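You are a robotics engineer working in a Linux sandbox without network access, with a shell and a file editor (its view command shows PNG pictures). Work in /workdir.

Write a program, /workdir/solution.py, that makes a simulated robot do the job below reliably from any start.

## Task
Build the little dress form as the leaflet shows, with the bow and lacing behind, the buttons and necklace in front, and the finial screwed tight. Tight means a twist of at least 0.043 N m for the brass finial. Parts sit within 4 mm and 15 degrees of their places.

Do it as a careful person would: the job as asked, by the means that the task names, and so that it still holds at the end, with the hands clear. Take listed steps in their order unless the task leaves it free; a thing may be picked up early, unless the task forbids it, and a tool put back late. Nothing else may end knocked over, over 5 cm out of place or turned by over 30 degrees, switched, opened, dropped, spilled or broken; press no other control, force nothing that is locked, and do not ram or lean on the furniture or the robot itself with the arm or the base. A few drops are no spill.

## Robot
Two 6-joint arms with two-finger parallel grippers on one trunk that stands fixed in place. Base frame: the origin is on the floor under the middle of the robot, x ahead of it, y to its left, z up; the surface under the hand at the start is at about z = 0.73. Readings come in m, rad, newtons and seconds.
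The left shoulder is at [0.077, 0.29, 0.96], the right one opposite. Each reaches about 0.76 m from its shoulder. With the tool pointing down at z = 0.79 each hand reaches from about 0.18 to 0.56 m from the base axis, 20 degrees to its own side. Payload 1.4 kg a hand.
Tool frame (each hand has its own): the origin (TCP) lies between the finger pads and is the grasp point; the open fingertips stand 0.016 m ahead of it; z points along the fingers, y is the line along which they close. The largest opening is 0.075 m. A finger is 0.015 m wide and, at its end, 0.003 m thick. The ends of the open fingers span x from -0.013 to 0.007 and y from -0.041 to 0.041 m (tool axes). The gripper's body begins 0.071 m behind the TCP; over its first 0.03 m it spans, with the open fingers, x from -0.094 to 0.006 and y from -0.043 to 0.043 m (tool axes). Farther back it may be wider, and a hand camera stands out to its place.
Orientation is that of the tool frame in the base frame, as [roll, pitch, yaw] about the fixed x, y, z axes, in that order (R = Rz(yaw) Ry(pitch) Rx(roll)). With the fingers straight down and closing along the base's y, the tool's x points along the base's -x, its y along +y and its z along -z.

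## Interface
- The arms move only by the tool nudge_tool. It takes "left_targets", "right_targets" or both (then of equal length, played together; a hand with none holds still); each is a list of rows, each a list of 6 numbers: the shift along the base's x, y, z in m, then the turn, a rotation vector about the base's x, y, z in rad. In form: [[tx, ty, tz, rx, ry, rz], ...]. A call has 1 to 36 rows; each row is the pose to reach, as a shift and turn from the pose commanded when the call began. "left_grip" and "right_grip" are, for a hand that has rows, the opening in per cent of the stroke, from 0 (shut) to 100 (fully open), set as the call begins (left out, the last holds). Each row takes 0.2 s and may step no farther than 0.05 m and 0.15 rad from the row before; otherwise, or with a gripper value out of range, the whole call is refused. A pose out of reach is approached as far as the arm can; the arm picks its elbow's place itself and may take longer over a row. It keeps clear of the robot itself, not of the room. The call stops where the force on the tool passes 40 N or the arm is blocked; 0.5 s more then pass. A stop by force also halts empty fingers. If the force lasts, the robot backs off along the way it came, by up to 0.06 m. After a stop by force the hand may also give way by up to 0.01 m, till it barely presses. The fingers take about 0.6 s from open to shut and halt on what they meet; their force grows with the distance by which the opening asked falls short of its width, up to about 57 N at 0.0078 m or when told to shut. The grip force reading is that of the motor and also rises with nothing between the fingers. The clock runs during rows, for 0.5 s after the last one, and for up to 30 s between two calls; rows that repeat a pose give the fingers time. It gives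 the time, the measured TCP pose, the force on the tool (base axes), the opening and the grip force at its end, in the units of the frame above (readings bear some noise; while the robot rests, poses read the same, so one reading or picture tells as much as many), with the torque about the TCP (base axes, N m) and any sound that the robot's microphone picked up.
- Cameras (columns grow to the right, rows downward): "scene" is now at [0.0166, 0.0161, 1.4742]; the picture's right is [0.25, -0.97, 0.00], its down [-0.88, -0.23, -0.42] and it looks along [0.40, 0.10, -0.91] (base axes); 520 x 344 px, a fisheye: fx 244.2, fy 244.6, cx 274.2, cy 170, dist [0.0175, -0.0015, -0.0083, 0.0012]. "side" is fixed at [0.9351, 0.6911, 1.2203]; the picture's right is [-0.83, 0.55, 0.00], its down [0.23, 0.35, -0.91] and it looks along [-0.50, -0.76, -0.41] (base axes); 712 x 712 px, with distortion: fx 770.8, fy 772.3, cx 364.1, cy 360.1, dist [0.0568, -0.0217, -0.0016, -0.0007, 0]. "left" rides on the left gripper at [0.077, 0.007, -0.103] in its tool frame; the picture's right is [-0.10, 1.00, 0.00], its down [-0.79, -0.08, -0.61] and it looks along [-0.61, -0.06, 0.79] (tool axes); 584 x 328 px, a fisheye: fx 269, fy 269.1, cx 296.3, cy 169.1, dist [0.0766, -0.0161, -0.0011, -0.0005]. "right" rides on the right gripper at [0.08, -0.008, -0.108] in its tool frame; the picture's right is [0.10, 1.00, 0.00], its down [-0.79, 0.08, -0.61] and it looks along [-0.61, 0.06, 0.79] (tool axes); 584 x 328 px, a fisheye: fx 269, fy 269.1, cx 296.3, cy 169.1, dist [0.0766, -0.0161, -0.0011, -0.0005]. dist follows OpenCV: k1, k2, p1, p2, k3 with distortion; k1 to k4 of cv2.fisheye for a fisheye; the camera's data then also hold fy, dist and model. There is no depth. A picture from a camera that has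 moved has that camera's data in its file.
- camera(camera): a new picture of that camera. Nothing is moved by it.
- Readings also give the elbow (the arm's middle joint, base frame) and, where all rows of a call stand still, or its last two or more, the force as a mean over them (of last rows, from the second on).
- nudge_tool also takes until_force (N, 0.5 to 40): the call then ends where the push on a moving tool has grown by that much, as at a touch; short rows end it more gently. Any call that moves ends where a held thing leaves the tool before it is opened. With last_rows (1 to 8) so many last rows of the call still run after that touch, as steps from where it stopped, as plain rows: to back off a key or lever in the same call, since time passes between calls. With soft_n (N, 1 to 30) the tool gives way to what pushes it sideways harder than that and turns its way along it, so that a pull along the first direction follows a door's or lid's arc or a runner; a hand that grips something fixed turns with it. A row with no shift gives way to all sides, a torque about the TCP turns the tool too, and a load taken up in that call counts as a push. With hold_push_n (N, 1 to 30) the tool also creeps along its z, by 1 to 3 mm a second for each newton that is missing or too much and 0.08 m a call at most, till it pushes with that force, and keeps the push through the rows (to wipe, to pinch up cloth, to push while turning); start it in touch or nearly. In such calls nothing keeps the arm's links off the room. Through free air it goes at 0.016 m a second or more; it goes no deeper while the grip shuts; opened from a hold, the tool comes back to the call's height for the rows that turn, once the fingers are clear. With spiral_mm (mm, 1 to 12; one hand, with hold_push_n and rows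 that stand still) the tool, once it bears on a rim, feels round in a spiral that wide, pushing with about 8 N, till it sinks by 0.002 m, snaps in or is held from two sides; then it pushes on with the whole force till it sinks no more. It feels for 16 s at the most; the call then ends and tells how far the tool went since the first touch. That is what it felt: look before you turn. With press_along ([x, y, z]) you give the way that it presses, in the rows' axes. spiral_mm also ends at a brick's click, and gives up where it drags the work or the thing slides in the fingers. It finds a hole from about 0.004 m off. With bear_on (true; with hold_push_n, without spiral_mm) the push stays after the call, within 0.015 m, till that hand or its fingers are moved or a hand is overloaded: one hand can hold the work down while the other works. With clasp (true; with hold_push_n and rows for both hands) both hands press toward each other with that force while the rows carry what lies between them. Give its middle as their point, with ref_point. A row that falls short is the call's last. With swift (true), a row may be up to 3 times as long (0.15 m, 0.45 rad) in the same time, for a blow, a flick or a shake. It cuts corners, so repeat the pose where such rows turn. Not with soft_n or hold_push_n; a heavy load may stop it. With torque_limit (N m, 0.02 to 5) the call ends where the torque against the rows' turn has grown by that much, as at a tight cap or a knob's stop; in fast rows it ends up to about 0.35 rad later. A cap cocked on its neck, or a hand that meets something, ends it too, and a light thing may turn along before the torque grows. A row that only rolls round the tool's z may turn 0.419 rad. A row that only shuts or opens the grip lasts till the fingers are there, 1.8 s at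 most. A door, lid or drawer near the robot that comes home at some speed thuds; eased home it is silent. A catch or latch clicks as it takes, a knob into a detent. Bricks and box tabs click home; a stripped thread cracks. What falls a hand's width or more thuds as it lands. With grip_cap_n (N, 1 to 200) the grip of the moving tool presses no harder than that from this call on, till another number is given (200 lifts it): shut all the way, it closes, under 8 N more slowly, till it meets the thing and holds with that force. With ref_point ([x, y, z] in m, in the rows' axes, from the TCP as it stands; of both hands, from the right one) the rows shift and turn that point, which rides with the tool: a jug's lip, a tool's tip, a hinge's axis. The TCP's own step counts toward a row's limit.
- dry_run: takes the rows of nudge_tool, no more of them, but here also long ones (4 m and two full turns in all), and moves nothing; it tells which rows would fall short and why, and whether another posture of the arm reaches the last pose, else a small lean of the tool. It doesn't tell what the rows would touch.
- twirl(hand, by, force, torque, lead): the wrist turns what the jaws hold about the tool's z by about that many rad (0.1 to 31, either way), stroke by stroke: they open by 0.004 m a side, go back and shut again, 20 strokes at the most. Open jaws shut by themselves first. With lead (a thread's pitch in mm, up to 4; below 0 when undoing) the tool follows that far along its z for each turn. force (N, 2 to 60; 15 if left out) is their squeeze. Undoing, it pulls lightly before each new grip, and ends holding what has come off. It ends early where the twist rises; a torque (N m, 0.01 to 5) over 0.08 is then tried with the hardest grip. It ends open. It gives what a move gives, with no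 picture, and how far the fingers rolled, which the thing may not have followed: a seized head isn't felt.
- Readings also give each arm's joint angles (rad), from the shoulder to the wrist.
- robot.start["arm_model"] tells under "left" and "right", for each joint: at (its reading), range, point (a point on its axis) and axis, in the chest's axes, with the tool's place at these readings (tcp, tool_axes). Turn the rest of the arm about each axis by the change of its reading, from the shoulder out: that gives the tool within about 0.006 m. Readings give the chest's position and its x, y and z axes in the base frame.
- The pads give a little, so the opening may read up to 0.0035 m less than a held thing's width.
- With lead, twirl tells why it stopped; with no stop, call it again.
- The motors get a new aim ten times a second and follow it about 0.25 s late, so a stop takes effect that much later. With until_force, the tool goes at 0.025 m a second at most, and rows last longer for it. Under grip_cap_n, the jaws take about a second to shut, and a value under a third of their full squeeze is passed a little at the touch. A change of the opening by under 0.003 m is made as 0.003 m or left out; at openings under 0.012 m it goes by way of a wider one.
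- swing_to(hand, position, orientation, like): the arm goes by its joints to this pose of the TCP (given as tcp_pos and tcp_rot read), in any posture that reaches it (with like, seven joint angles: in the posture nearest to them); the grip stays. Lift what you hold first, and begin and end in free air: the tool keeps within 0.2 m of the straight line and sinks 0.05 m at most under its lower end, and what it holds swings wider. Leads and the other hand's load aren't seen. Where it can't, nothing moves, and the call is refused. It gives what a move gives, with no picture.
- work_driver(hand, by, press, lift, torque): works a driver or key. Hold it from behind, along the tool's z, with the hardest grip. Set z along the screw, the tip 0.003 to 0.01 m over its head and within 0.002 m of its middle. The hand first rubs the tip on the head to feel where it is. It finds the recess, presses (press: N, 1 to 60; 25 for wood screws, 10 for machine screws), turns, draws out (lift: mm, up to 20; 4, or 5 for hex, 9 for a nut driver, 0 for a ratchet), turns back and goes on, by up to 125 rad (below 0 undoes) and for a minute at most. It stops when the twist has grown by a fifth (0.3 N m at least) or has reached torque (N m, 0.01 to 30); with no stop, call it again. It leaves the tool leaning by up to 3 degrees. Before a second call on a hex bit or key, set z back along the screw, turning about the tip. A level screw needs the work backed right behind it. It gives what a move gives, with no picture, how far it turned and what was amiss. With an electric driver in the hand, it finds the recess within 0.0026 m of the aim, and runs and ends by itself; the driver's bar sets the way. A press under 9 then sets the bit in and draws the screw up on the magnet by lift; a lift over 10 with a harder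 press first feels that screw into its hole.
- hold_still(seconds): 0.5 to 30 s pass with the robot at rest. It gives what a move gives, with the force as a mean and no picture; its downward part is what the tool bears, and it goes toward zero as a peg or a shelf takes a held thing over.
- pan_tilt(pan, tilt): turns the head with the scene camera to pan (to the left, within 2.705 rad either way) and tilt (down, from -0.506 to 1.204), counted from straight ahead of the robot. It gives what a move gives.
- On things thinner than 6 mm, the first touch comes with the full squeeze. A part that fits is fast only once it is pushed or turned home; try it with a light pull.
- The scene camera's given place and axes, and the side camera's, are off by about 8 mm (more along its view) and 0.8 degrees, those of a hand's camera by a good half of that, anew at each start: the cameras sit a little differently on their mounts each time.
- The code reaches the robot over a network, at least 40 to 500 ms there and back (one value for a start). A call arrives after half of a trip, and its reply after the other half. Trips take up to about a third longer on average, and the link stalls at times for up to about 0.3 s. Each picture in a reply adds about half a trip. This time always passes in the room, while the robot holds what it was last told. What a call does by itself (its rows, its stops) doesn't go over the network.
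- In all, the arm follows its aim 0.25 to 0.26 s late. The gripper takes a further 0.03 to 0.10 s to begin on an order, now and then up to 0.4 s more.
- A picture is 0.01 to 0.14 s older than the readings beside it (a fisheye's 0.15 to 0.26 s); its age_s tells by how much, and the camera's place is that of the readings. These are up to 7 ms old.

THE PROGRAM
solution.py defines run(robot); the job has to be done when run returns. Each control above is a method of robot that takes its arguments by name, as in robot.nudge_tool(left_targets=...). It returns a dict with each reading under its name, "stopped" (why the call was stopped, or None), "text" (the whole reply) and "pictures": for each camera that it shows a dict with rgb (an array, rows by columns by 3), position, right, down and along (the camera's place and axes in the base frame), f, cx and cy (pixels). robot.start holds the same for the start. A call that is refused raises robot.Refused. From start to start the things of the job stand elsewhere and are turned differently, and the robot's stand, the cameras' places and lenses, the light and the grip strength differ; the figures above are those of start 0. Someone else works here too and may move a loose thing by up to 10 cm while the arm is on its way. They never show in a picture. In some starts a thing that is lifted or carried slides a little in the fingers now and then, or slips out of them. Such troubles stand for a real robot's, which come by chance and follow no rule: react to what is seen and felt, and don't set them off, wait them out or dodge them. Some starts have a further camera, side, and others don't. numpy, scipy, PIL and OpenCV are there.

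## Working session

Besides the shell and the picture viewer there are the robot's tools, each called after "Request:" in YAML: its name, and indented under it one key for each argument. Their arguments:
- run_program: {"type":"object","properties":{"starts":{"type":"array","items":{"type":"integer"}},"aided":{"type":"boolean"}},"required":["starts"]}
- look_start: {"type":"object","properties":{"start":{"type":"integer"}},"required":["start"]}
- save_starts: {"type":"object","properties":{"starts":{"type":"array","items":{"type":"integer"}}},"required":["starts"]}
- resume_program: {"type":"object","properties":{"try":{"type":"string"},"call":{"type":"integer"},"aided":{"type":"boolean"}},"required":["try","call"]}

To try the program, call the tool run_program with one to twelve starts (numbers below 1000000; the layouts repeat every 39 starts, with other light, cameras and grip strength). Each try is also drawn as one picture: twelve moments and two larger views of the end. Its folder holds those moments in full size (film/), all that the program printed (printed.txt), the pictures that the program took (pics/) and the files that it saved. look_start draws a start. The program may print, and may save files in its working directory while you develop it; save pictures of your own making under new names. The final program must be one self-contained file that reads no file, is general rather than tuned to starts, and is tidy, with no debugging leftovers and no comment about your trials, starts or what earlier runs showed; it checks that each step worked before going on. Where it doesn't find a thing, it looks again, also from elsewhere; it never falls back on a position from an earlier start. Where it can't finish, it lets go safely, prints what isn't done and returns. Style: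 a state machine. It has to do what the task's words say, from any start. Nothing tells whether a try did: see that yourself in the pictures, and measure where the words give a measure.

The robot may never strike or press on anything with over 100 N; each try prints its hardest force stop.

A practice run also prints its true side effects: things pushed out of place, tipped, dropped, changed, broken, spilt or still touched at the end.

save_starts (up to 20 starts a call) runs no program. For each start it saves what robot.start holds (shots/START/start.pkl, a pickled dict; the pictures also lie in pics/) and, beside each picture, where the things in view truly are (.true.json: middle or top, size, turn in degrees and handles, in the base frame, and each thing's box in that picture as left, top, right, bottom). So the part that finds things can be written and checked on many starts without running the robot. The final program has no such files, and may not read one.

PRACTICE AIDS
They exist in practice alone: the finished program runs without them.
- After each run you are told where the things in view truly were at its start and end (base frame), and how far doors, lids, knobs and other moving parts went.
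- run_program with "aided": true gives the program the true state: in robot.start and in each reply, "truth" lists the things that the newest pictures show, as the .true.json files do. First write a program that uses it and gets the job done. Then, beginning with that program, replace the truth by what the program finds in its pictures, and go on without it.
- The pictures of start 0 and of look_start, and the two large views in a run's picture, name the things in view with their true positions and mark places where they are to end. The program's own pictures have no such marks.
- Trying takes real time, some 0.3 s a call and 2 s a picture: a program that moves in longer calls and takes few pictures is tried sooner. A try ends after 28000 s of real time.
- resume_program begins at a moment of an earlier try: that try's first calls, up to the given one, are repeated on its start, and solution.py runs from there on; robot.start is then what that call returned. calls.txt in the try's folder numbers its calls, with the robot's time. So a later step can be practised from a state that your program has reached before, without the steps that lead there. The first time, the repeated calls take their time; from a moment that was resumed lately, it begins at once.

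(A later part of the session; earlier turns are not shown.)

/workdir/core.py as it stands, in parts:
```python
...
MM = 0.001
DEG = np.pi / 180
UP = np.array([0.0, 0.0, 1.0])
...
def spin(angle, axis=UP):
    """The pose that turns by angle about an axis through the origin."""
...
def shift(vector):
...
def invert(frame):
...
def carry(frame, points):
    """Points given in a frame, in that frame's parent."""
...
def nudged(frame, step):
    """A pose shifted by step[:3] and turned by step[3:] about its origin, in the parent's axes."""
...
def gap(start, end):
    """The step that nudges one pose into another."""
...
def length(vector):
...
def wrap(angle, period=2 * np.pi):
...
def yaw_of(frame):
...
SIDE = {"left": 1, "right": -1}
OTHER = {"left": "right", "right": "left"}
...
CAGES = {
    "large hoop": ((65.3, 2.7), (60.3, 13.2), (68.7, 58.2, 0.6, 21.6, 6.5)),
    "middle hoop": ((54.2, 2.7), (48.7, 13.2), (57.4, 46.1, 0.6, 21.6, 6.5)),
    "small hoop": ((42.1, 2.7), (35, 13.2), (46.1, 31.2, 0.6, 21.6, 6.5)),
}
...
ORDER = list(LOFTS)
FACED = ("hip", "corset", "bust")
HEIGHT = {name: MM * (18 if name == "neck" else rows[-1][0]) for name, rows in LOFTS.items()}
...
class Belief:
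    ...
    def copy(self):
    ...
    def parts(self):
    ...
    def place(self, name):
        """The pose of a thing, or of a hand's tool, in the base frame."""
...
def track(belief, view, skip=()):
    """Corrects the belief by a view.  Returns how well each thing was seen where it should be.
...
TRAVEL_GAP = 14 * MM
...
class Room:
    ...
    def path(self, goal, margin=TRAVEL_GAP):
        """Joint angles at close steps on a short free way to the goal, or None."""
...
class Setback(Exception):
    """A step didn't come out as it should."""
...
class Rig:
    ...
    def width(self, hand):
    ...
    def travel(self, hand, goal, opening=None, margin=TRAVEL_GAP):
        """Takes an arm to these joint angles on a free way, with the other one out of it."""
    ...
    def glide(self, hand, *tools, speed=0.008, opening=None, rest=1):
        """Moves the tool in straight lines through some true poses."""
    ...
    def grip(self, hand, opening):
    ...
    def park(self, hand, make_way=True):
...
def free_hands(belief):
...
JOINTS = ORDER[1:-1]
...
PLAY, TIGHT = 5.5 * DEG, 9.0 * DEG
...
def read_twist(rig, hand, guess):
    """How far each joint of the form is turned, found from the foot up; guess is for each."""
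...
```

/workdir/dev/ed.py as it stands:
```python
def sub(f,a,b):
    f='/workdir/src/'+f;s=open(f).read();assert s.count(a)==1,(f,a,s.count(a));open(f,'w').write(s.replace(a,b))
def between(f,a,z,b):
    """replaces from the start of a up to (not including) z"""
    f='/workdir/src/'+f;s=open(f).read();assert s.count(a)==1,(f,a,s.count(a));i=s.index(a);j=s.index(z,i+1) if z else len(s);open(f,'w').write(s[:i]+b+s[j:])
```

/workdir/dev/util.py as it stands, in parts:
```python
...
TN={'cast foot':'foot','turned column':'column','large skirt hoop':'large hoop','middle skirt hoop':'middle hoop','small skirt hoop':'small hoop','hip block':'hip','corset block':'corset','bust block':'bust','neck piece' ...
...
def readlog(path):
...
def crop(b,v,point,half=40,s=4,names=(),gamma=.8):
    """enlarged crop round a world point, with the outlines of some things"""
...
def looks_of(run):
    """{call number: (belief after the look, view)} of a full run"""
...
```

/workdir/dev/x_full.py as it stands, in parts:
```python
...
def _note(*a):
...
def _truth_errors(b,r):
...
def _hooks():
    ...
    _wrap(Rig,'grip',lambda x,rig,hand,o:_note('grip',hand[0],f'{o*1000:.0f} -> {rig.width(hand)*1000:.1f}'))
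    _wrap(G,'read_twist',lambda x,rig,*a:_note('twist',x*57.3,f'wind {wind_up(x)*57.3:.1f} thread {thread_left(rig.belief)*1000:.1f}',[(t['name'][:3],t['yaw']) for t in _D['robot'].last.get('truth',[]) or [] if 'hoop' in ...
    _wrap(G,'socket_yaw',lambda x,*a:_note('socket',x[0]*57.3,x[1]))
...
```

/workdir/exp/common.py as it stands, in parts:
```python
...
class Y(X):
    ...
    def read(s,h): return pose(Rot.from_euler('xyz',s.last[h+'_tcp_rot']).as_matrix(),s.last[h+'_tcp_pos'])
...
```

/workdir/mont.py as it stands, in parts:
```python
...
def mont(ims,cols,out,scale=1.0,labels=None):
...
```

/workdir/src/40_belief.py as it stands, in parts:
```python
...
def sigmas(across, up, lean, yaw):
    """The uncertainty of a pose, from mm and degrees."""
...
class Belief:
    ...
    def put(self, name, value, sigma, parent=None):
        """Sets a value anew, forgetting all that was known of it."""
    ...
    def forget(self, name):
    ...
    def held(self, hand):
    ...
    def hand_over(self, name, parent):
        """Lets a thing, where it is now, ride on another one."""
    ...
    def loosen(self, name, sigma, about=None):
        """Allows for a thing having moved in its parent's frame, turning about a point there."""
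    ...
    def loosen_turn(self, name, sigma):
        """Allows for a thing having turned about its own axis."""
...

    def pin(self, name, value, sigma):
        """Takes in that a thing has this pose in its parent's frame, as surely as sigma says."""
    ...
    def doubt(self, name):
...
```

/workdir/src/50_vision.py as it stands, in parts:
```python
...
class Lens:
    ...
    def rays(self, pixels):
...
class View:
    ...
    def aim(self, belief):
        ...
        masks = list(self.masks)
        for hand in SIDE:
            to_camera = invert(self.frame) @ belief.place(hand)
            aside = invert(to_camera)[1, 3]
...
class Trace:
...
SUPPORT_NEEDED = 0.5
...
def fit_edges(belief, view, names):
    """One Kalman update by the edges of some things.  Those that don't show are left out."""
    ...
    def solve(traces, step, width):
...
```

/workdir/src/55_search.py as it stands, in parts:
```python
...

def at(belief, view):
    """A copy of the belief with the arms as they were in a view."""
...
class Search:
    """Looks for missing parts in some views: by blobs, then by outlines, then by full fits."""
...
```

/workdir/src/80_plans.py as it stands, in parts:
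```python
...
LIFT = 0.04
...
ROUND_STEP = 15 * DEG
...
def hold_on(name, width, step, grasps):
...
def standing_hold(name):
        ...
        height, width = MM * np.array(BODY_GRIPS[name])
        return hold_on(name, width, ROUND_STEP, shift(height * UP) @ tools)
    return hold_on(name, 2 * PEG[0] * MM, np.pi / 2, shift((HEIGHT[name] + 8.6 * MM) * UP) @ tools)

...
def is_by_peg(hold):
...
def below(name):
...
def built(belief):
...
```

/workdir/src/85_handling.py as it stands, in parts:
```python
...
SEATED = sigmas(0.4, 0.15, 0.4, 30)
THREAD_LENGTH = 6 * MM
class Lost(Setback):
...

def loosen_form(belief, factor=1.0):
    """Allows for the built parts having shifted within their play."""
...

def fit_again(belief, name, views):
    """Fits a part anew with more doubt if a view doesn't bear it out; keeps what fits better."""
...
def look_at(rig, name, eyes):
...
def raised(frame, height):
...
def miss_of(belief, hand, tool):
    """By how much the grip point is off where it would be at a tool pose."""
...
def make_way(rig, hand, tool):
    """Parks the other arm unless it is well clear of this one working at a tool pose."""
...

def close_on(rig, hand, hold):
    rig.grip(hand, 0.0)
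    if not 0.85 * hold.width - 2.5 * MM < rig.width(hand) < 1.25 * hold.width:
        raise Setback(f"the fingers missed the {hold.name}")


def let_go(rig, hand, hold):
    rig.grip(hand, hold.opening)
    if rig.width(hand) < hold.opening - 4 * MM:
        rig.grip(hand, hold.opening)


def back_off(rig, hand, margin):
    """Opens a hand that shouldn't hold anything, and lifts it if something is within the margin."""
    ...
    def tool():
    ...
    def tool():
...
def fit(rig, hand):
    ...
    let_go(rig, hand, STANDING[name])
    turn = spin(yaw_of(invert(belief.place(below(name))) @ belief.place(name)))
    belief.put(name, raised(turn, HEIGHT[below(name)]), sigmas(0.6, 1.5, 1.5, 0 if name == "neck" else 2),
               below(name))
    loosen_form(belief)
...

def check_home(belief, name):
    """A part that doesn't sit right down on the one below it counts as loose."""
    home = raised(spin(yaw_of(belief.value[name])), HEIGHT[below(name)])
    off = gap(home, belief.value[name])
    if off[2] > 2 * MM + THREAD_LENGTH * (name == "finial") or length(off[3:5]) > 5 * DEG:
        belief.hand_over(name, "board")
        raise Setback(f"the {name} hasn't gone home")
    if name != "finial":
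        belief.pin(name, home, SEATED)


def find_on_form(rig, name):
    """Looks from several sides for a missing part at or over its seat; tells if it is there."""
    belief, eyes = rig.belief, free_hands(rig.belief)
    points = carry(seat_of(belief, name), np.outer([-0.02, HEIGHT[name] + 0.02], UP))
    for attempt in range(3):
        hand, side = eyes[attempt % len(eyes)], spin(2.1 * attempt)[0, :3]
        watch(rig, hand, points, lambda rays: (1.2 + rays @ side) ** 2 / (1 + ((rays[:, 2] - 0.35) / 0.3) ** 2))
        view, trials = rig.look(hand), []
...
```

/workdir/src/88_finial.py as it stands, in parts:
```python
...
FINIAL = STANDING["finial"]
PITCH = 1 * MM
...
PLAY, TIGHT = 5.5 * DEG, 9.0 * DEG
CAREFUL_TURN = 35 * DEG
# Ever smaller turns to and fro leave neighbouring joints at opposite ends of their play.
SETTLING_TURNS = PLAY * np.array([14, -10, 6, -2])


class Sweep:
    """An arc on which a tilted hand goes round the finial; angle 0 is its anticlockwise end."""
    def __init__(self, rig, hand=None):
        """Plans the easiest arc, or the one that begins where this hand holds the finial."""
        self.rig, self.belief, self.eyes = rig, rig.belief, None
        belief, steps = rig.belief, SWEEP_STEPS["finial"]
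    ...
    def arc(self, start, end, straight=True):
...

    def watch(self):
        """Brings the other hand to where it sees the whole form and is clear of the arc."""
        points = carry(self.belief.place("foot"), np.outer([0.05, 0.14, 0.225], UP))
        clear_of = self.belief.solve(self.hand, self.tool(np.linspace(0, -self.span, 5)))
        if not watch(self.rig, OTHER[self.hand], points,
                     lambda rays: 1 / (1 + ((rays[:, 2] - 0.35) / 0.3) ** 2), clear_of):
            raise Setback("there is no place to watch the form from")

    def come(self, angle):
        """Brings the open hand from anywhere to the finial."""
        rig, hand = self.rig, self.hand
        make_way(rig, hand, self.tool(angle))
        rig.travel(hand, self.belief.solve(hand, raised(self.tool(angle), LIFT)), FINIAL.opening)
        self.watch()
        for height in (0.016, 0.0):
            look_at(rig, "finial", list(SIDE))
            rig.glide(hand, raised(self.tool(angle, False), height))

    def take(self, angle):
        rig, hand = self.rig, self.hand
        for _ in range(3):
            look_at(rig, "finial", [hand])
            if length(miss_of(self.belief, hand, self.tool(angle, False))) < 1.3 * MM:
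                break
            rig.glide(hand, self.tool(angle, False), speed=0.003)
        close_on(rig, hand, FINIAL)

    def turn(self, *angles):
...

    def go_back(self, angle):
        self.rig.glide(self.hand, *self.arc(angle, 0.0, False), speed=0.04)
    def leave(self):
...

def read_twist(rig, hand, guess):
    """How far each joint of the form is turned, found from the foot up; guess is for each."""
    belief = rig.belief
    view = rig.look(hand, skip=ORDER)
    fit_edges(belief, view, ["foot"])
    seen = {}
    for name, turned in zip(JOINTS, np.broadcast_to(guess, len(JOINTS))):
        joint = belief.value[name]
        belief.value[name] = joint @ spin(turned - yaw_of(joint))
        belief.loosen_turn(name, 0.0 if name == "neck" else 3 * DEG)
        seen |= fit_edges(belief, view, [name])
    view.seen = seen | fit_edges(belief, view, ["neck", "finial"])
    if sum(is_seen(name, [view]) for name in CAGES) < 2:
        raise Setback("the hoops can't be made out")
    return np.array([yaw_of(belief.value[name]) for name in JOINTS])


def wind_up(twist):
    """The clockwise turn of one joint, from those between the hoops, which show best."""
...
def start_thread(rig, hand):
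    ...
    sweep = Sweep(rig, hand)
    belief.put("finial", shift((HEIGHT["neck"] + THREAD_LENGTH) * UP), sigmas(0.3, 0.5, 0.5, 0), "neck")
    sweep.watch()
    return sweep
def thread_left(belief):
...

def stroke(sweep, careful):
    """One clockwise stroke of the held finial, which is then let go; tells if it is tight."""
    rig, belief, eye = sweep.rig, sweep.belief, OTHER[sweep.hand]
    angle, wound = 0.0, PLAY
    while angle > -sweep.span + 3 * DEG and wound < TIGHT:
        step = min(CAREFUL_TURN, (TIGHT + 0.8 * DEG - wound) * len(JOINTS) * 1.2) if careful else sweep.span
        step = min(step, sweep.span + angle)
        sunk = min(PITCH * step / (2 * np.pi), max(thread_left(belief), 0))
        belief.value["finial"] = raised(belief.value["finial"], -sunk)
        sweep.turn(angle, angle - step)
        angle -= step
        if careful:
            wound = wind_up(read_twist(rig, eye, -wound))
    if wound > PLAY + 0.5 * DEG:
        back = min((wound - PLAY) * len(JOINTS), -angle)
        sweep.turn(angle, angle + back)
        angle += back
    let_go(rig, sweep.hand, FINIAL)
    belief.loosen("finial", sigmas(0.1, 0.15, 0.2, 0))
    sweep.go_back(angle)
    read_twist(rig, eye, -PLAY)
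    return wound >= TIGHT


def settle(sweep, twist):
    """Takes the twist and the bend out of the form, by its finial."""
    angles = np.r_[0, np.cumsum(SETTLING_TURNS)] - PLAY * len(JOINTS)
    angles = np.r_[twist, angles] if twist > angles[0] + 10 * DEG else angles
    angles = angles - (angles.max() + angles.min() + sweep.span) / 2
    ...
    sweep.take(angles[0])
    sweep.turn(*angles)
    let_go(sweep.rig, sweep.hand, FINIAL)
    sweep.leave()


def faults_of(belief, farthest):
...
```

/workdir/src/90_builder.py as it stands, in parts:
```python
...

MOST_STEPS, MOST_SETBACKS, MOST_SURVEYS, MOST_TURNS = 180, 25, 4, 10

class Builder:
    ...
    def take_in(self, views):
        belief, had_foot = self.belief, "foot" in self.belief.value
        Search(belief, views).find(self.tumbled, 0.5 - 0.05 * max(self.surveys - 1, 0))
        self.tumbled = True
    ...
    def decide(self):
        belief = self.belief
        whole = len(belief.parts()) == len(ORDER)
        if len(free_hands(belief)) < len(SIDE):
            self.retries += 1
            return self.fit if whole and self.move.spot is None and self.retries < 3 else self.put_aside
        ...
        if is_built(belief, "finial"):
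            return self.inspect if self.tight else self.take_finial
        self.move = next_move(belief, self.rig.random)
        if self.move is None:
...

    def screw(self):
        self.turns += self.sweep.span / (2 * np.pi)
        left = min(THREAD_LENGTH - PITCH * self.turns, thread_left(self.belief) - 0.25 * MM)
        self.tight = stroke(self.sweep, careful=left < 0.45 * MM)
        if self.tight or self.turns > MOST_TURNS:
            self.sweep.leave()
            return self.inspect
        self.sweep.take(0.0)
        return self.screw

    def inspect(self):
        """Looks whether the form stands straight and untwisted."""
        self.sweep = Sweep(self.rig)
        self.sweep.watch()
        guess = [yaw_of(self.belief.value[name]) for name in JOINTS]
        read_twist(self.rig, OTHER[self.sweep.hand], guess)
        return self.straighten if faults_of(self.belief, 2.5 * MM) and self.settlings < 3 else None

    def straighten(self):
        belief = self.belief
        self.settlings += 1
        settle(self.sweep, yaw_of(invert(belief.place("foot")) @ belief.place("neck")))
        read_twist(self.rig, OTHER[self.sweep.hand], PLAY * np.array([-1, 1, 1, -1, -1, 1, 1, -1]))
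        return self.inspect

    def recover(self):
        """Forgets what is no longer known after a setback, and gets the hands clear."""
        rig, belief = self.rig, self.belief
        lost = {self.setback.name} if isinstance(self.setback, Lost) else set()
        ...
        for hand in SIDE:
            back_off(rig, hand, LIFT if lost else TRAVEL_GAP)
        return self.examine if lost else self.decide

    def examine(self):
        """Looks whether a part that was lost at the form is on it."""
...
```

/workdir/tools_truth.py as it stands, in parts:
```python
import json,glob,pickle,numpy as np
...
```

```bash
cd /workdir/dev && export OMP_NUM_THREADS=1 && cat > /tmp/v3.py <<'EOF'
from util import *
import re
class R:
    def __init__(s,b,v): s.belief,s.v=b,v
    def look(s,hand,skip=()): s.v.seen=track(s.belief,s.v,skip);return s.v
ims=[];lab=[]
for run in sorted(os.path.basename(p) for p in glob.glob('/workdir/runs/029*')):
    Ls=looks_of(run);notes=open(f'/workdir/runs/{run}/notes.txt').read()
    ks=[int(k) for k in re.findall(r'\[(\d+) [^\]]*\] (?:twist|STATE recover the hoops)',notes)];S=[]
    for k in ks[::2]+([391,630] if '39' in run else []):
        b,v=Ls[k];b=b.copy()
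        g=[np.clip(yaw_of(b.value[n]),-.2,.2) for n in JOINTS] if k>ks[-6] else -PLAY
        try: read_twist(R(b,v),v.hand,g)
        except Setback: pass
        S.append([v.seen[n].support if n in v.seen else np.nan for n in ORDER[:8]])
        if ('39' in run and k in (391,630,ks[20])) or k==ks[10]: ims.append(crop(b,v,b.place('small hoop')[:3,3],120,1.5,b.parts()) if 0 else crop(b,v,b.place('small hoop')[:3,3],110,2,b.parts()));lab.append(f'{run[4:]} {k}')
    print(run,'median',np.nanmedian(S,0),'min',np.nanmin(S,0))
mont(ims[:8],4,'/tmp/v.png',labels=lab[:8])
EOF
python3 - < /tmp/v3.py
```

```text
029_start1 median [ nan 0.73 0.76 0.82 0.86 0.95 0.96 0.97] min [ nan 0.64 0.73 0.77 0.81 0.88 0.91 0.92]
029_start39 median [ nan 0.87 0.65 0.62 0.65 0.93 0.96 0.92] min [ nan 0.53 0.5  0.57 0.59 0.84 0.82 0.88]
029_start52 median [ nan 0.82 0.75 0.72 0.74 0.97 0.98 0.9 ] min [ nan 0.78 0.64 0.61 0.58 0.88 0.91 0.83]
029_start56 median [ nan 0.77 0.76 0.72 0.78 0.91 0.96 0.95] min [ nan 0.77 0.69 0.68 0.71 0.88 0.91 0.88]
029_start65 median [ nan 0.77 0.77 0.79 0.85 0.94 0.97 0.89] min [ nan 0.68 0.68 0.69 0.69 0.91 0.86 0.8 ]
029_start76 median [ nan 0.75 0.74 0.74 0.8  0.9  0.98 0.9 ] min [ nan 0.7  0.62 0.72 0.78 0.85 0.95 0.82]<stdin>:17: RuntimeWarning: All-NaN slice encountered
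<stdin>:17: RuntimeWarning: All-NaN axis encountered
```

View /tmp/v.png

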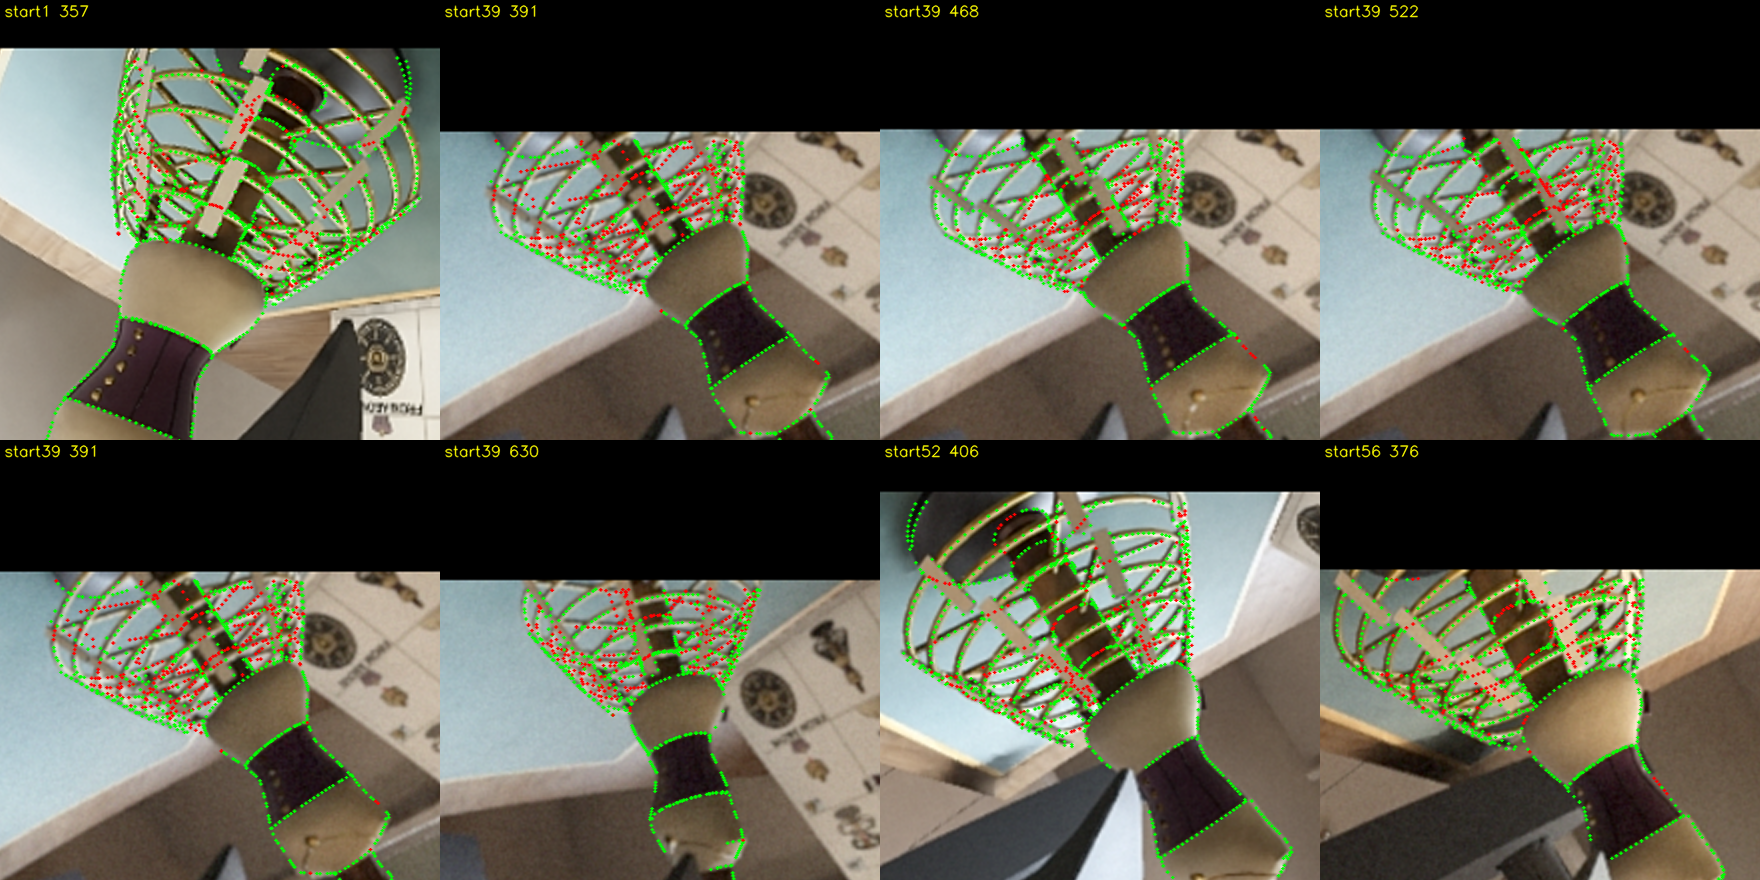

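```bash
cd /workdir/dev && export OMP_NUM_THREADS=1 && cat > s_tight.py <<'EOF'
from util import *
import re
for run in sorted(os.path.basename(p) for q in sys.argv[1:] for p in glob.glob(f'/workdir/runs/{q}*')):
    L=readlog(f'/workdir/runs/{run}/log.pkl');notes=open(f'/workdir/runs/{run}/notes.txt').read();E=[];rel=[];W=[]
    for k,w in re.findall(r'\[(\d+) [^\]]*\] twist [^\n]*wind ([-\d.]+)',notes):
        T={TN[t['name']]:t for t in L[int(k)][2].get('truth',[]) if t['name'] in TN}
        if all(n in T for n in('foot','small hoop','neck','finial')):
            tw=-wrap(T['small hoop']['yaw']-T['foot']['yaw']+25,90)/4+25/4
            rel.append(round(wrap(T['finial']['yaw']-T['neck']['yaw'],360)));W.append(tw)
            if tw>4.5: E.append(float(w)-tw)
    if E: print(run,'wind error',np.round([np.mean(E),np.std(E),np.min(E),np.max(E)],2),'true wind',np.round(W[-10:],1),'finial-neck',rel[-10:])
EOF
python3 s_tight.py 028 029
```

```text
028_start10 wind error [ 0.06  0.2  -0.4   0.45] true wind [ 5.2  5.2  5.2  5.2  7.   9.5  5.5  5.5 -0.8 -0.8] finial-neck [-160, 166, 132, 133, 114, 106, 106, 106, 106, 106]
028_start2 wind error [ 0.18  0.18 -0.2   0.45] true wind [ 4.8  4.8  4.8  6.5  9.  10.   5.5  5.5 -0.2 -0.2] finial-neck [114, 79, 79, 58, 47, 47, 47, 47, 47, 47]
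028_start24 wind error [ 0.05  0.46 -0.55  2.15] true wind [ 5.5  5.5  5.5  5.5  7.   9.2  5.8  5.8 -0.5 -0.5] finial-neck [153, 118, 83, 83, 62, 51, 51, 51, 51, 51]
029_start1 wind error [-0.07  0.17 -0.4   0.45] true wind [ 5.5  5.5  5.5  6.2  8.  10.5  5.8  5.8 -0.5 -0.5] finial-neck [49, 14, 14, -11, -29, -30, -30, -30, -30, -30]
029_start39 wind error [ 0.23  0.28 -0.5   0.6 ] true wind [ 7.   9.2 10.5  5.8  5.8 -0.2 -0.2 -2.  -2.   0. ] finial-neck [-32, -43, -43, -43, -43, -42, -42, -43, -43, -43]
029_start52 wind error [-0.26  0.15 -0.75  0.15] true wind [ 5.5  5.5  6.5  5.5  7.5 10.2  5.8  5.8 -0.5 -0.5] finial-neck [58, 24, -1, -1, -15, -17, -17, -17, -17, -17]
029_start56 wind error [-0.08  0.16 -0.65  0.1 ] true wind [ 5.5  5.8  5.8  6.2  8.8 10.8  5.8  5.8 -0.5 -0.5] finial-neck [137, 104, 103, 75, 57, 57, 57, 57, 58, 58]
029_start65 wind error [ 0.06  0.27 -0.5   0.45] true wind [ 5.2  5.5  5.5  6.8  9.  10.5  5.5  5.5 -0.8 -0.8] finial-neck [-171, 155, 155, 133, 120, 121, 121, 121, 121, 121]
029_start76 wind error [-0.04  0.16 -0.3   0.25] true wind [5.  5.  5.  5.2 5.2 5.2 5.2 5.5 5.5 5.2] finial-neck [-1, -105, 152, 35, -69, -174, 149, 114, 80, 80]
```

```bash
cd /workdir/dev && python3 - <<'EOF'
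from ed import *
# masks only of the own hand and of one that holds something
sub('50_vision.py','''        for hand in SIDE:
            to_camera = invert(self.frame) @ belief.place(hand)''','''        for hand in (each for each in SIDE if each == self.hand or belief.held(each)):
            to_camera = invert(self.frame) @ belief.place(hand)''')
# fading of lean and offset
sub('40_belief.py','''    def pin(self, name, value, sigma):''','''    def fade(self, name, home, kept):
        """Lets a thing go back toward a pose, keeping these shares of its offset and of its doubt."""
        own = self.slot[name]
        self.value[name] = nudged(home, kept * gap(home, self.value[name]))
        self.cov[own] *= kept[:, None]
        self.cov[:, own] *= kept

    def pin(self, name, value, sigma):''')
between('85_handling.py','def loosen_form(','def fit_again(','''def home_of(belief, name):
    """The pose of a built part on the one below it, if it sits right."""
    return raised(spin(yaw_of(belief.value[name])), HEIGHT[below(name)])


def loosen_form(belief, factor):
    """Allows for the built parts having shifted within their play, which the finial hasn't."""
    for name in built(belief)[:len(ORDER) - 1]:
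        belief.loosen(name, factor * (sigmas(0.2, 0, 0, 0.3) if name == "foot" else sigmas(0.1, 0, 0.15, 0.7)))


def release_form(belief):
    """A form that is let go stands straight again under its own weight."""
    for name in built(belief)[1:]:
        belief.fade(name, home_of(belief, name), np.array([0.85, 0.85, 1.0, 0.4, 0.4, 1.0]))
    loosen_form(belief, 1.0)


''')
sub('85_handling.py','''    turn = spin(yaw_of(invert(belief.place(below(name))) @ belief.place(name)))
''','''    release_form(belief)
    turn = spin(yaw_of(invert(belief.place(below(name))) @ belief.place(name)))
''')
sub('85_handling.py','''               below(name))
    loosen_form(belief)
''','''               below(name))
''')
between('85_handling.py','def check_home(','def find_on_form(','''def check_home(belief, name):
    """A part that doesn't sit right down on the one below it counts as loose."""
    home = home_of(belief, name)
    off = gap(home, belief.value[name])
    if off[2] > 2 * MM + THREAD_LENGTH * (name == "finial") or length(off[3:5]) > 5 * DEG:
        belief.hand_over(name, "board")
        raise Setback(f"the {name} hasn't gone home")
    if name == "finial":
        put_on_stud(belief, off[2])
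    else:
        belief.pin(name, home, SEATED)


def put_on_stud(belief, thread_left):
    belief.put("finial", shift((HEIGHT["neck"] + thread_left) * UP), sigmas(0, 0.5, 0, 0), "neck")


''')
sub('88_finial.py','''    belief.put("finial", shift((HEIGHT["neck"] + THREAD_LENGTH) * UP), sigmas(0.3, 0.5, 0.5, 0), "neck")
''','''    put_on_stud(belief, THREAD_LENGTH)
''')
between('85_handling.py','def close_on(','def let_go(','''def close_on(rig, hand, hold):
    """Shuts the fingers on a part; on a round body gently at first, lest it shoot out of them."""
    least = 0.5 * hold.width if is_by_peg(hold) else 0.8 * hold.width
    for opening in [0.0] if is_by_peg(hold) else [least, 0.0]:
        rig.grip(hand, opening)
        if not least + 1 * MM < rig.width(hand) < 1.25 * hold.width + 1 * MM:
            let_go(rig, hand, hold)
            raise Setback(f"the fingers missed the {hold.name}")


''')
sub('80_plans.py','''        return hold_on(name, width, ROUND_STEP, shift(height * UP) @ tools)
''','''        return hold_on(name, width, ROUND_STEP, shift(height * UP + 3 * MM * tools[:, :3, 2] * (1, 1, 0)) @ tools)
''')
between('88_finial.py','    def watch(self):','    def take(self','''    def watch(self):
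        """Brings the other hand to where it sees the form from the side and is clear of the arc."""
        points = carry(self.belief.place("foot"), np.outer([0.02, 0.12, 0.21], UP))
        clear_of = self.belief.solve(self.hand, self.tool(np.linspace(0, -self.span, 5)))

        def liking(rays):
            return (1 + (rays @ self.tool(0.0)[:3, 1]) ** 2) / (1 + ((rays[:, 2] - 0.35) / 0.3) ** 2)

        if not watch(self.rig, OTHER[self.hand], points, liking, clear_of):
            raise Setback("there is no place to watch the form from")

    def hover(self, angle):
        """Brings the open hand from anywhere to above the finial, and the other one to watch."""
        rig, hand = self.rig, self.hand
        above = raised(self.tool(angle), LIFT)
        if length(miss_of(self.belief, hand, above)) > 0.01 or not self.watched:
            make_way(rig, hand, self.tool(angle))
        rig.travel(hand, self.belief.solve(hand, above), FINIAL.opening)
        self.watch()

    def come(self, angle):
        self.hover(angle)
        for height in (0.016, 0.0):
            look_at(self.rig, "finial", list(SIDE))
            self.rig.glide(self.hand, raised(self.tool(angle, False), height))

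''')
sub('88_finial.py','''        if length(miss_of(self.belief, hand, above)) > 0.01 or not self.watched:
            make_way(rig, hand, self.tool(angle))
''','''        if length(miss_of(self.belief, hand, above)) > 0.01:
            make_way(rig, hand, self.tool(angle))
''')
sub('88_finial.py','''self.rig, self.belief, self.eyes = rig, rig.belief, None''','''self.rig, self.belief = rig, rig.belief''')
sub('88_finial.py','''    def go_back(self, angle):''','''    def let_go(self):
        let_go(self.rig, self.hand, FINIAL)
        release_form(self.belief)

    def go_back(self, angle):''')
between('88_finial.py','def read_twist(','def wind_up(','''def read_twist(rig, hand, guess):
    """How far each joint of the form is turned, found from the foot up; None if that is unclear."""
    belief = rig.belief
    view, seen = rig.look(hand, skip=ORDER), {}
    fit_edges(belief, view, ["foot"])
    for name, turned in zip(JOINTS, np.broadcast_to(guess, len(JOINTS))):
        joint = belief.value[name]
        belief.value[name] = joint @ spin(turned - yaw_of(joint))
        belief.fade(name, belief.value[name], np.array([1, 1, 1, 1, 1, 0.0]))
        belief.loosen_turn(name, 0.0 if name == "neck" else (2 if name in FACED else 3) * DEG)
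        seen |= fit_edges(belief, view, [name])
    fit_edges(belief, view, ["neck", "finial"])
    if sum(name in seen and seen[name].support > SUPPORT_NEEDED for name in CAGES) < 2:
        return None
    return np.array([yaw_of(belief.value[name]) for name in JOINTS])


''')
between('88_finial.py','def stroke(','def settle(','''def stroke(sweep, careful):
    """One clockwise stroke of the held finial, which is then let go; tells if it is tight."""
    rig, belief, eye = sweep.rig, sweep.belief, OTHER[sweep.hand]
    angle, wound, clear = 0.0, PLAY, True
    while angle > -sweep.span + 3 * DEG and wound < TIGHT and clear:
        step = min(CAREFUL_TURN, (TIGHT + 0.8 * DEG - wound) * len(JOINTS) * 1.2) if careful else sweep.span
        step = min(step, sweep.span + angle)
        sunk = min(PITCH * step / (2 * np.pi), max(thread_left(belief), 0))
        belief.value["finial"] = raised(belief.value["finial"], -sunk)
        sweep.turn(angle, angle - step)
        angle -= step
        if careful:
            twist = read_twist(rig, eye, -wound)
            clear = twist is not None
            wound = wind_up(twist) if clear else wound + step / len(JOINTS)
    if wound > PLAY + 0.5 * DEG:
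        back = min((wound - PLAY) * len(JOINTS), -angle)
        sweep.turn(angle, angle + back)
        angle += back
    sweep.let_go()
    belief.loosen("finial", sigmas(0, 0.15, 0, 0))
    sweep.go_back(angle)
    if not clear or (wound < TIGHT and read_twist(rig, eye, -PLAY) is None):
        raise Setback("the hoops can't be made out")
    return wound >= TIGHT


''')
sub('88_finial.py','''    sweep.turn(*angles)
    let_go(sweep.rig, sweep.hand, FINIAL)
    sweep.leave()
''','''    sweep.turn(*angles)
    sweep.let_go()
    sweep.leave()
''')
between('90_builder.py','    def screw(self):','    def recover(self):','''    def screw(self):
        self.turns += self.sweep.span / (2 * np.pi)
        left = min(THREAD_LENGTH - PITCH * self.turns, thread_left(self.belief) - 0.25 * MM)
        self.tight = stroke(self.sweep, careful=left < 0.45 * MM)
        if self.tight or self.turns > MOST_TURNS:
            self.sweep.leave()
            return self.straighten
        self.sweep.take(0.0)
        return self.screw

    def straighten(self):
        """Untwists the form, which screwing leaves at the end of all its play."""
        belief = self.belief
        twist = yaw_of(invert(belief.place("foot")) @ belief.place("neck"))
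        settle(Sweep(self.rig), twist if self.settlings else -PLAY * len(JOINTS))
        self.settlings += 1
        return self.inspect

    def inspect(self):
        """Looks with both hands whether the form stands straight and untwisted."""
        rig, belief, sweep = self.rig, self.belief, Sweep(self.rig)
        sweep.hover(-sweep.span / 2)
        if read_twist(rig, OTHER[sweep.hand], SETTLED_TWIST) is None:
            raise Setback("the hoops can't be made out")
        look_at(rig, "finial", [sweep.hand])
        return self.straighten if faults_of(belief, 3 * MM) and self.settlings < MOST_SETTLINGS else None

''')
sub('90_builder.py','''MOST_STEPS, MOST_SETBACKS, MOST_SURVEYS, MOST_TURNS = 180, 25, 4, 10''','''MOST_STEPS, MOST_SETBACKS, MOST_SURVEYS, MOST_TURNS, MOST_SETTLINGS = 180, 25, 4, 10, 3''')
sub('90_builder.py','''            return self.inspect if self.tight else self.take_finial
''','''            return self.take_finial if not self.tight else self.inspect if self.settlings else self.straighten
''')
sub('88_finial.py','''SETTLING_TURNS = PLAY * np.array([14, -10, 6, -2])
''','''SETTLING_TURNS = PLAY * np.array([14, -10, 6, -2])
SETTLED_TWIST = PLAY * np.array([-1, 1, 1, -1, -1, 1, 1, -1])
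''')
sub('90_builder.py','''            back_off(rig, hand, LIFT if lost else TRAVEL_GAP)
''','''            back_off(rig, hand, LIFT if lost else TRAVEL_GAP)
        for hand in free_hands(belief):
            rig.park(hand, make_way=False)
''')
sub('90_builder.py','''        belief, had_foot = self.belief, "foot" in self.belief.value
        Search(''','''        belief = self.belief
        forget_unseen(belief, views)
        had_foot = "foot" in belief.value
        Search(''')
sub('55_search.py','''def at(belief, view):''','''def forget_unseen(belief, views):
    """Forgets the parts that some views should show but don't, and all that is built on them."""
    trial = belief.copy()
    loosen_form(trial, 3)
    sightings = [track(trial, view) for view in views] if belief.parts() else []
    for name in belief.parts():
        supports = [seen[name].support for seen in sightings
                    if name in seen and seen[name].points > 25 and seen[name].share > 0.5]
        if (len(supports) > 1 and max(supports) < 0.55) or belief.parent[name] not in belief.value:
            belief.forget(name)


def at(belief, view):''')
EOF
grep -n "def settle" -A12 ../src/88_finial.py; grep -n "'twist'" x_full.py | cut -c1-150
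```

```text
168:def settle(sweep, twist):
169-    """Takes the twist and the bend out of the form, by its finial."""
170-    angles = np.r_[0, np.cumsum(SETTLING_TURNS)] - PLAY * len(JOINTS)
171-    angles = np.r_[twist, angles] if twist > angles[0] + 10 * DEG else angles
172-    angles = angles - (angles.max() + angles.min() + sweep.span) / 2
173-    sweep.come(angles[0])
174-    sweep.take(angles[0])
175-    sweep.turn(*angles)
176-    sweep.let_go()
177-    sweep.leave()
178-
179-
180-def faults_of(belief, farthest):
50:    _wrap(G,'read_twist',lambda x,rig,*a:_note('twist',x*57.3,f'wind {wind_up(x)*57.3:.1f} thread {thread_left(rig.belief)*1000:.1f}',[(t['name'][:
```

```bash
cd /workdir/dev && python3 - <<'EOF'
from ed import *
between('88_finial.py','def read_twist(','def wind_up(','''def assume_twist(belief, twist):
    for name, turned in zip(JOINTS, np.broadcast_to(twist, len(JOINTS))):
        joint = belief.value[name] @ spin(turned - yaw_of(belief.value[name]))
        belief.fade(name, joint, np.array([1, 1, 1, 1, 1, 0]))


def read_twist(rig, hand, doubt=3 * DEG):
    """How far each joint of the form is turned, found from the foot up; None if that is unclear."""
    belief = rig.belief
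    view, seen = rig.look(hand, skip=ORDER), {}
    fit_edges(belief, view, ["foot"])
    for name in JOINTS[:-1]:
        belief.loosen_turn(name, doubt / 2 if name in FACED else doubt)
        seen |= fit_edges(belief, view, [name])
    fit_edges(belief, view, ["neck", "finial"])
    if sum(name in seen and seen[name].support > SUPPORT_NEEDED for name in CAGES) < 2:
        return None
    return np.array([yaw_of(belief.value[name]) for name in JOINTS])


''')
sub('88_finial.py','''            twist = read_twist(rig, eye, -wound)
''','''            assume_twist(belief, -wound)
            twist = read_twist(rig, eye)
''')
sub('88_finial.py','''    if not clear or (wound < TIGHT and read_twist(rig, eye, -PLAY) is None):
''','''    assume_twist(belief, -PLAY)
    read_twist(rig, eye)
    if not clear:
''')
sub('88_finial.py','''    sweep.turn(*angles)
    sweep.let_go()
''','''    sweep.turn(*angles)
    assume_twist(sweep.belief, SETTLED_TWIST)
    sweep.let_go()
''')
between('90_builder.py','    def straighten(self):','    def recover(self):','''    def inspect(self):
        """Looks with both hands whether the form stands straight and untwisted."""
        rig, belief = self.rig, self.belief
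        self.sweep = Sweep(rig)
        self.sweep.hover(0.0)
        if read_twist(rig, OTHER[self.sweep.hand], 5 * DEG) is None:
            raise Setback("the hoops can't be made out")
        look_at(rig, "finial", [self.sweep.hand])
        return self.straighten if faults_of(belief, 3 * MM) and self.settlings < MOST_SETTLINGS else None

    def straighten(self):
        settle(self.sweep, yaw_of(invert(self.belief.place("foot")) @ self.belief.place("neck")))
        self.settlings += 1
        return self.inspect

''')
sub('90_builder.py','''            self.sweep.leave()
            return self.straighten
''','''            self.sweep.leave()
            return self.inspect
''')
sub('90_builder.py','''            return self.take_finial if not self.tight else self.inspect if self.settlings else self.straighten
''','''            return self.inspect if self.tight else self.take_finial
''')
s=open('x_full.py').read()
s=s.replace("lambda x,rig,*a:_note('twist',x*57.3,","lambda x,rig,*a:_note('twist unclear') if x is None else _note('twist',x*57.3,")
s=s.replace("if 'hoop' in t['name'] or 'bust' in t['name'] or 'foot' in t['name'] or 'neck' in t['name']]))","if 'hoop' in t['name'] or 'bust' in t['name'] or 'foot' in t['name'] or 'neck' in t['name']],_truth_errors(rig.belief,_D['robot'])))")
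open('x_full.py','w').write(s)
EOF
bash build.sh x_full.py; export OMP_NUM_THREADS=1 OPENBLAS_NUM_THREADS=1; cat resume.sh; ls ../runs/029_start76/snap* ../runs/029_start39/snap*| tr '\n' ' '; python3 - <<'EOF'
from util import *
import re
# truth of the released form
for run in sorted(os.path.basename(p) for p in glob.glob('/workdir/runs/029*')):
    Ls=looks_of(run);o=[]
    for k,(b,v) in Ls.items():
        T=v.truth
        if b.parent.get('finial')=='neck' and min(p.width for p in b.posture.values())>.025 and all(n in T for n in('foot','neck')):
            o.append(np.r_[length(np.subtract(T['neck']['centre'],T['foot']['centre'])[:2])*1000,T['neck']['tilt']])
    print(run,len(o),np.percentile(o,[50,90,97],axis=0).T.tolist())
EOF
time python3 t_plan.py | tail -42 | cut -c1-200
```

```text
#!/bin/bash
# resume.sh run snapnumber : builds a solution that goes on from that snapshot; prints the call to resume at
cd /workdir; bash dev/build.sh x_full.py; f=$(printf "/workdir/runs/%s/snap_%04d.pkl" $1 $2); ls $f
sed -i "s#^_SNAP=None#_SNAP='$f'#" solution.py; grep -n . runs/$1/calls.txt | sed -n "$(($2-3)),$(($2+3))p"
../runs/029_start39/snap_0028.pkl ../runs/029_start39/snap_0033.pkl ../runs/029_start39/snap_0050.pkl ../runs/029_start39/snap_0067.pkl ../runs/029_start39/snap_0086.pkl ../runs/029_start39/snap_0108.pkl ../runs/029_start39/snap_0112.pkl ../runs/029_start39/snap_0122.pkl ../runs/029_start39/snap_0139.pkl ../runs/029_start39/snap_0174.pkl ../runs/029_start39/snap_0202.pkl ../runs/029_start39/snap_0227.pkl ../runs/029_start39/snap_0259.pkl ../runs/029_start39/snap_0285.pkl ../runs/029_start39/snap_0310.pkl ../runs/029_start39/snap_0336.pkl ../runs/029_start39/snap_0363.pkl ../runs/029_start39/snap_0392.pkl ../runs/029_start39/snap_0630.pkl ../runs/029_start39/snap_0632.pkl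 ../runs/029_start76/snap_0028.pkl ../runs/029_start76/snap_0049.pkl ../runs/029_start76/snap_0066.pkl ../runs/029_start76/snap_0099.pkl ../runs/029_start76/snap_0125.pkl ../runs/029_start76/snap_0151.pkl ../runs/029_start76/snap_0177.pkl ../runs/029_start76/snap_0203.pkl ../runs/029_start76/snap_0226.pkl ../runs/029_start76/snap_0262.pkl ../runs/029_start76/snap_0293.pkl ../runs/029_start76/snap_0449.pkl ../runs/029_start76/snap_0466.pkl ../runs/029_start76/snap_0479.pkl ../runs/029_start76/snap_0489.pkl ../runs/029_start76/snap_0511.pkl ../runs/029_start76/snap_0533.pkl ../runs/029_start76/snap_0555.pkl ../runs/029_start76/snap_0577.pkl ../runs/029_start76/snap_0580.pkl ../runs/029_start76/snap_0590.pkl ../runs/029_start76/snap_0612.pkl ../runs/029_start76/snap_0634.pkl ../runs/029_start76/snap_0656.pkl ../runs/029_start76/snap_0678.pkl ../runs/029_start76/snap_0681.pkl ../runs/029_start76/snap_0691.pkl ../runs/029_start76/snap_0713.pkl ../runs/029_start76/snap_0735.pkl ../runs/029_start76/snap_0757.pkl ../runs/029_start76/snap_0779.pkl 029_start1 57 [[0.0, 0.0, 0.31999999999999834], [0.0, 0.0, 0.0]]
029_start39 81 [[0.0, 1.0000000000000009, 1.2485281374238557], [0.0, 0.0, 0.0]]
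029_start52 64 [[0.0, 0.0, 1.1359674775249773], [0.0, 0.0, 0.0]]
029_start56 57 [[0.0, 1.0000000000000009, 1.3955417527999345], [0.0, 0.0, 0.0]]
029_start65 68 [[1.0000000000000009, 1.0000000000000009, 1.0000000000000009], [0.0, 0.0, 0.0]]
029_start76 54 [[0.5000000000000004, 1.0000000000000009, 195.7280344781595], [0.0, 0.0, 42.639999999999645]]
real	0m1.194s
user	0m1.106s
sys	0m0.094s
```

```bash
cd /workdir/dev && cat t_plan.py both.sh
```

```text
from util import *
import tools_truth as tt
def truth_belief(s):
    T={TN[n]:t for n,t in tt.truth(s).items() if n in TN};b=Belief()
    for h in SIDE: b.move_arm(h,Posture(PARKED[h],np.zeros(6),STROKE))
    B=tpose(T['board']) if 'board' in T else tpose(T['foot'])@shift([0,.03,0]);B[2,3]=BOARD_TOP;b.put('board',B,np.zeros(6))
    for n in ORDER:
        X=invert(B)@tpose(T[n]);t=T[n]
        if 3<t['tilt']<60:
            spot=X[:2,3];beyond=abs(spot)-BOARD_HALF;out=np.r_[np.sign(spot)*(beyond==beyond.max()),0]
            X=shift(np.r_[spot,-.003])@spin(t['tilt']*DEG,np.cross(UP,out))@pose(X[:3,:3])
        b.put(n,X,np.zeros(6),'board')
    return b
def tilt_of(T): return np.degrees(np.arctan2(-T[2,0],-T[2,2]))
def sk(m):
    a=round(np.degrees(wrap(yaw_of(m.turn),np.pi/2)));return f'[SK{a}]' if a and m.hold.name not in ROUND else ''
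if __name__=='__main__':
  for s in map(int,sys.argv[1:]):
    b=truth_belief(s);o=[];t0=time.time();R=np.random.default_rng(0)
    for n in ORDER[:0:-1]:
        for k in range(3):
            m=direct_move(b,n)
            if m is None or m.ease<EASY_ENOUGH:
                t1=time.time();m2=staging_move(b,n,R)
                if m2 is None: o.append(f'{n[:3]} NOSTAGE({m.ease if m else 0:.2f})');break
                o.append(f'{n[:3]}>{m2.hand[0]}{tilt_of(b.place(n)@m2.turn@m2.grasp):.0f}/{tilt_of(m2.spot@m2.grasp):.0f}:{m2.ease:.2f}{sk(m2)}({time.time()-t1:.0f}s)')
                X=m2.spot
                if lean_of(X)<1: X=shift(np.r_[X[:2,3],BOARD_TOP])@spin(yaw_of(X))
                b.put(n,invert(b.place('board'))@X,np.zeros(6),'board')
    o.append('||')
    for n in ORDER[1:]:
        m=direct_move(b,n);o.append(f'{m.hand[0]}{tilt_of(m.grasp):.0f}:{m.ease:.1f}{sk(m)}' if m else n[:3]+':NONE')
    print(s,' '.join(o),f'{time.time()-t0:.0f}s')
#!/bin/bash
# both.sh script run1 run2 ... : two processes
export OMP_NUM_THREADS=1 OPENBLAS_NUM_THREADS=1; s=$1; shift; a=("$@"); n=$(( (${#a[@]}+1)/2 ))
python $s "${a[@]:0:$n}" > /tmp/o1 2>&1 & python $s "${a[@]:$n}" > /tmp/o2 2>&1; wait; cat /tmp/o1 /tmp/o2
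```

```bash
cd /workdir/dev && time bash both.sh t_plan.py $(seq 0 38) | cut -c1-210 > /tmp/plan.txt; grep -c . /tmp/plan.txt; grep -i "none\|nostage\|error" /tmp/plan.txt; awk -F'\\|\\|' '{n=split($2,a," "); print a[n-2],a[n-1]}' /tmp/plan.txt | tr '\n' ';'
```

```text
39
r40:0.9 r45:0.7;r30:1.0 r40:0.9;r35:1.0 r45:0.7;r30:1.0 r45:0.8;r30:1.0 l45:0.8;r35:1.0 r40:0.6;r40:0.9 r45:0.7;r30:1.0 r35:1.0;r35:1.0 r40:0.9;r40:0.2 r45:0.8;r30:1.0 r40:0.9;l45:0.8 l45:0.7;l35:0.9 l45:0.7;r35:1.0 r40:0.9;r30:1.0 r45:0.8;r30:0.3 r35:1.0;r30:1.0 r35:0.9;r30:1.0 r40:0.9;r35:1.0 l45:0.7;r40:0.2 r35:1.0;r35:0.3 r45:0.8;r35:0.9 r40:0.8;r45:0.6 l45:0.7;r30:0.5 r35:0.9;r35:0.9 r40:0.9;r30:1.0 r45:0.8;r35:1.0 r50:0.7;r30:1.0 r40:0.9;l40:0.9 l45:0.7;r30:1.0 l50:0.7;r30:1.0 r40:0.9;r40:0.3 r45:0.8;r30:1.0 r35:0.9;r40:0.2 r40:0.9;r30:1.0 r30:0.9;r30:0.6 r40:0.9;l40:0.9 l45:0.7;r30:1.0 r35:0.9;r30:1.0 r35:0.9;
real	1m49.755s
user	3m17.824s
sys	0m0.602s
```

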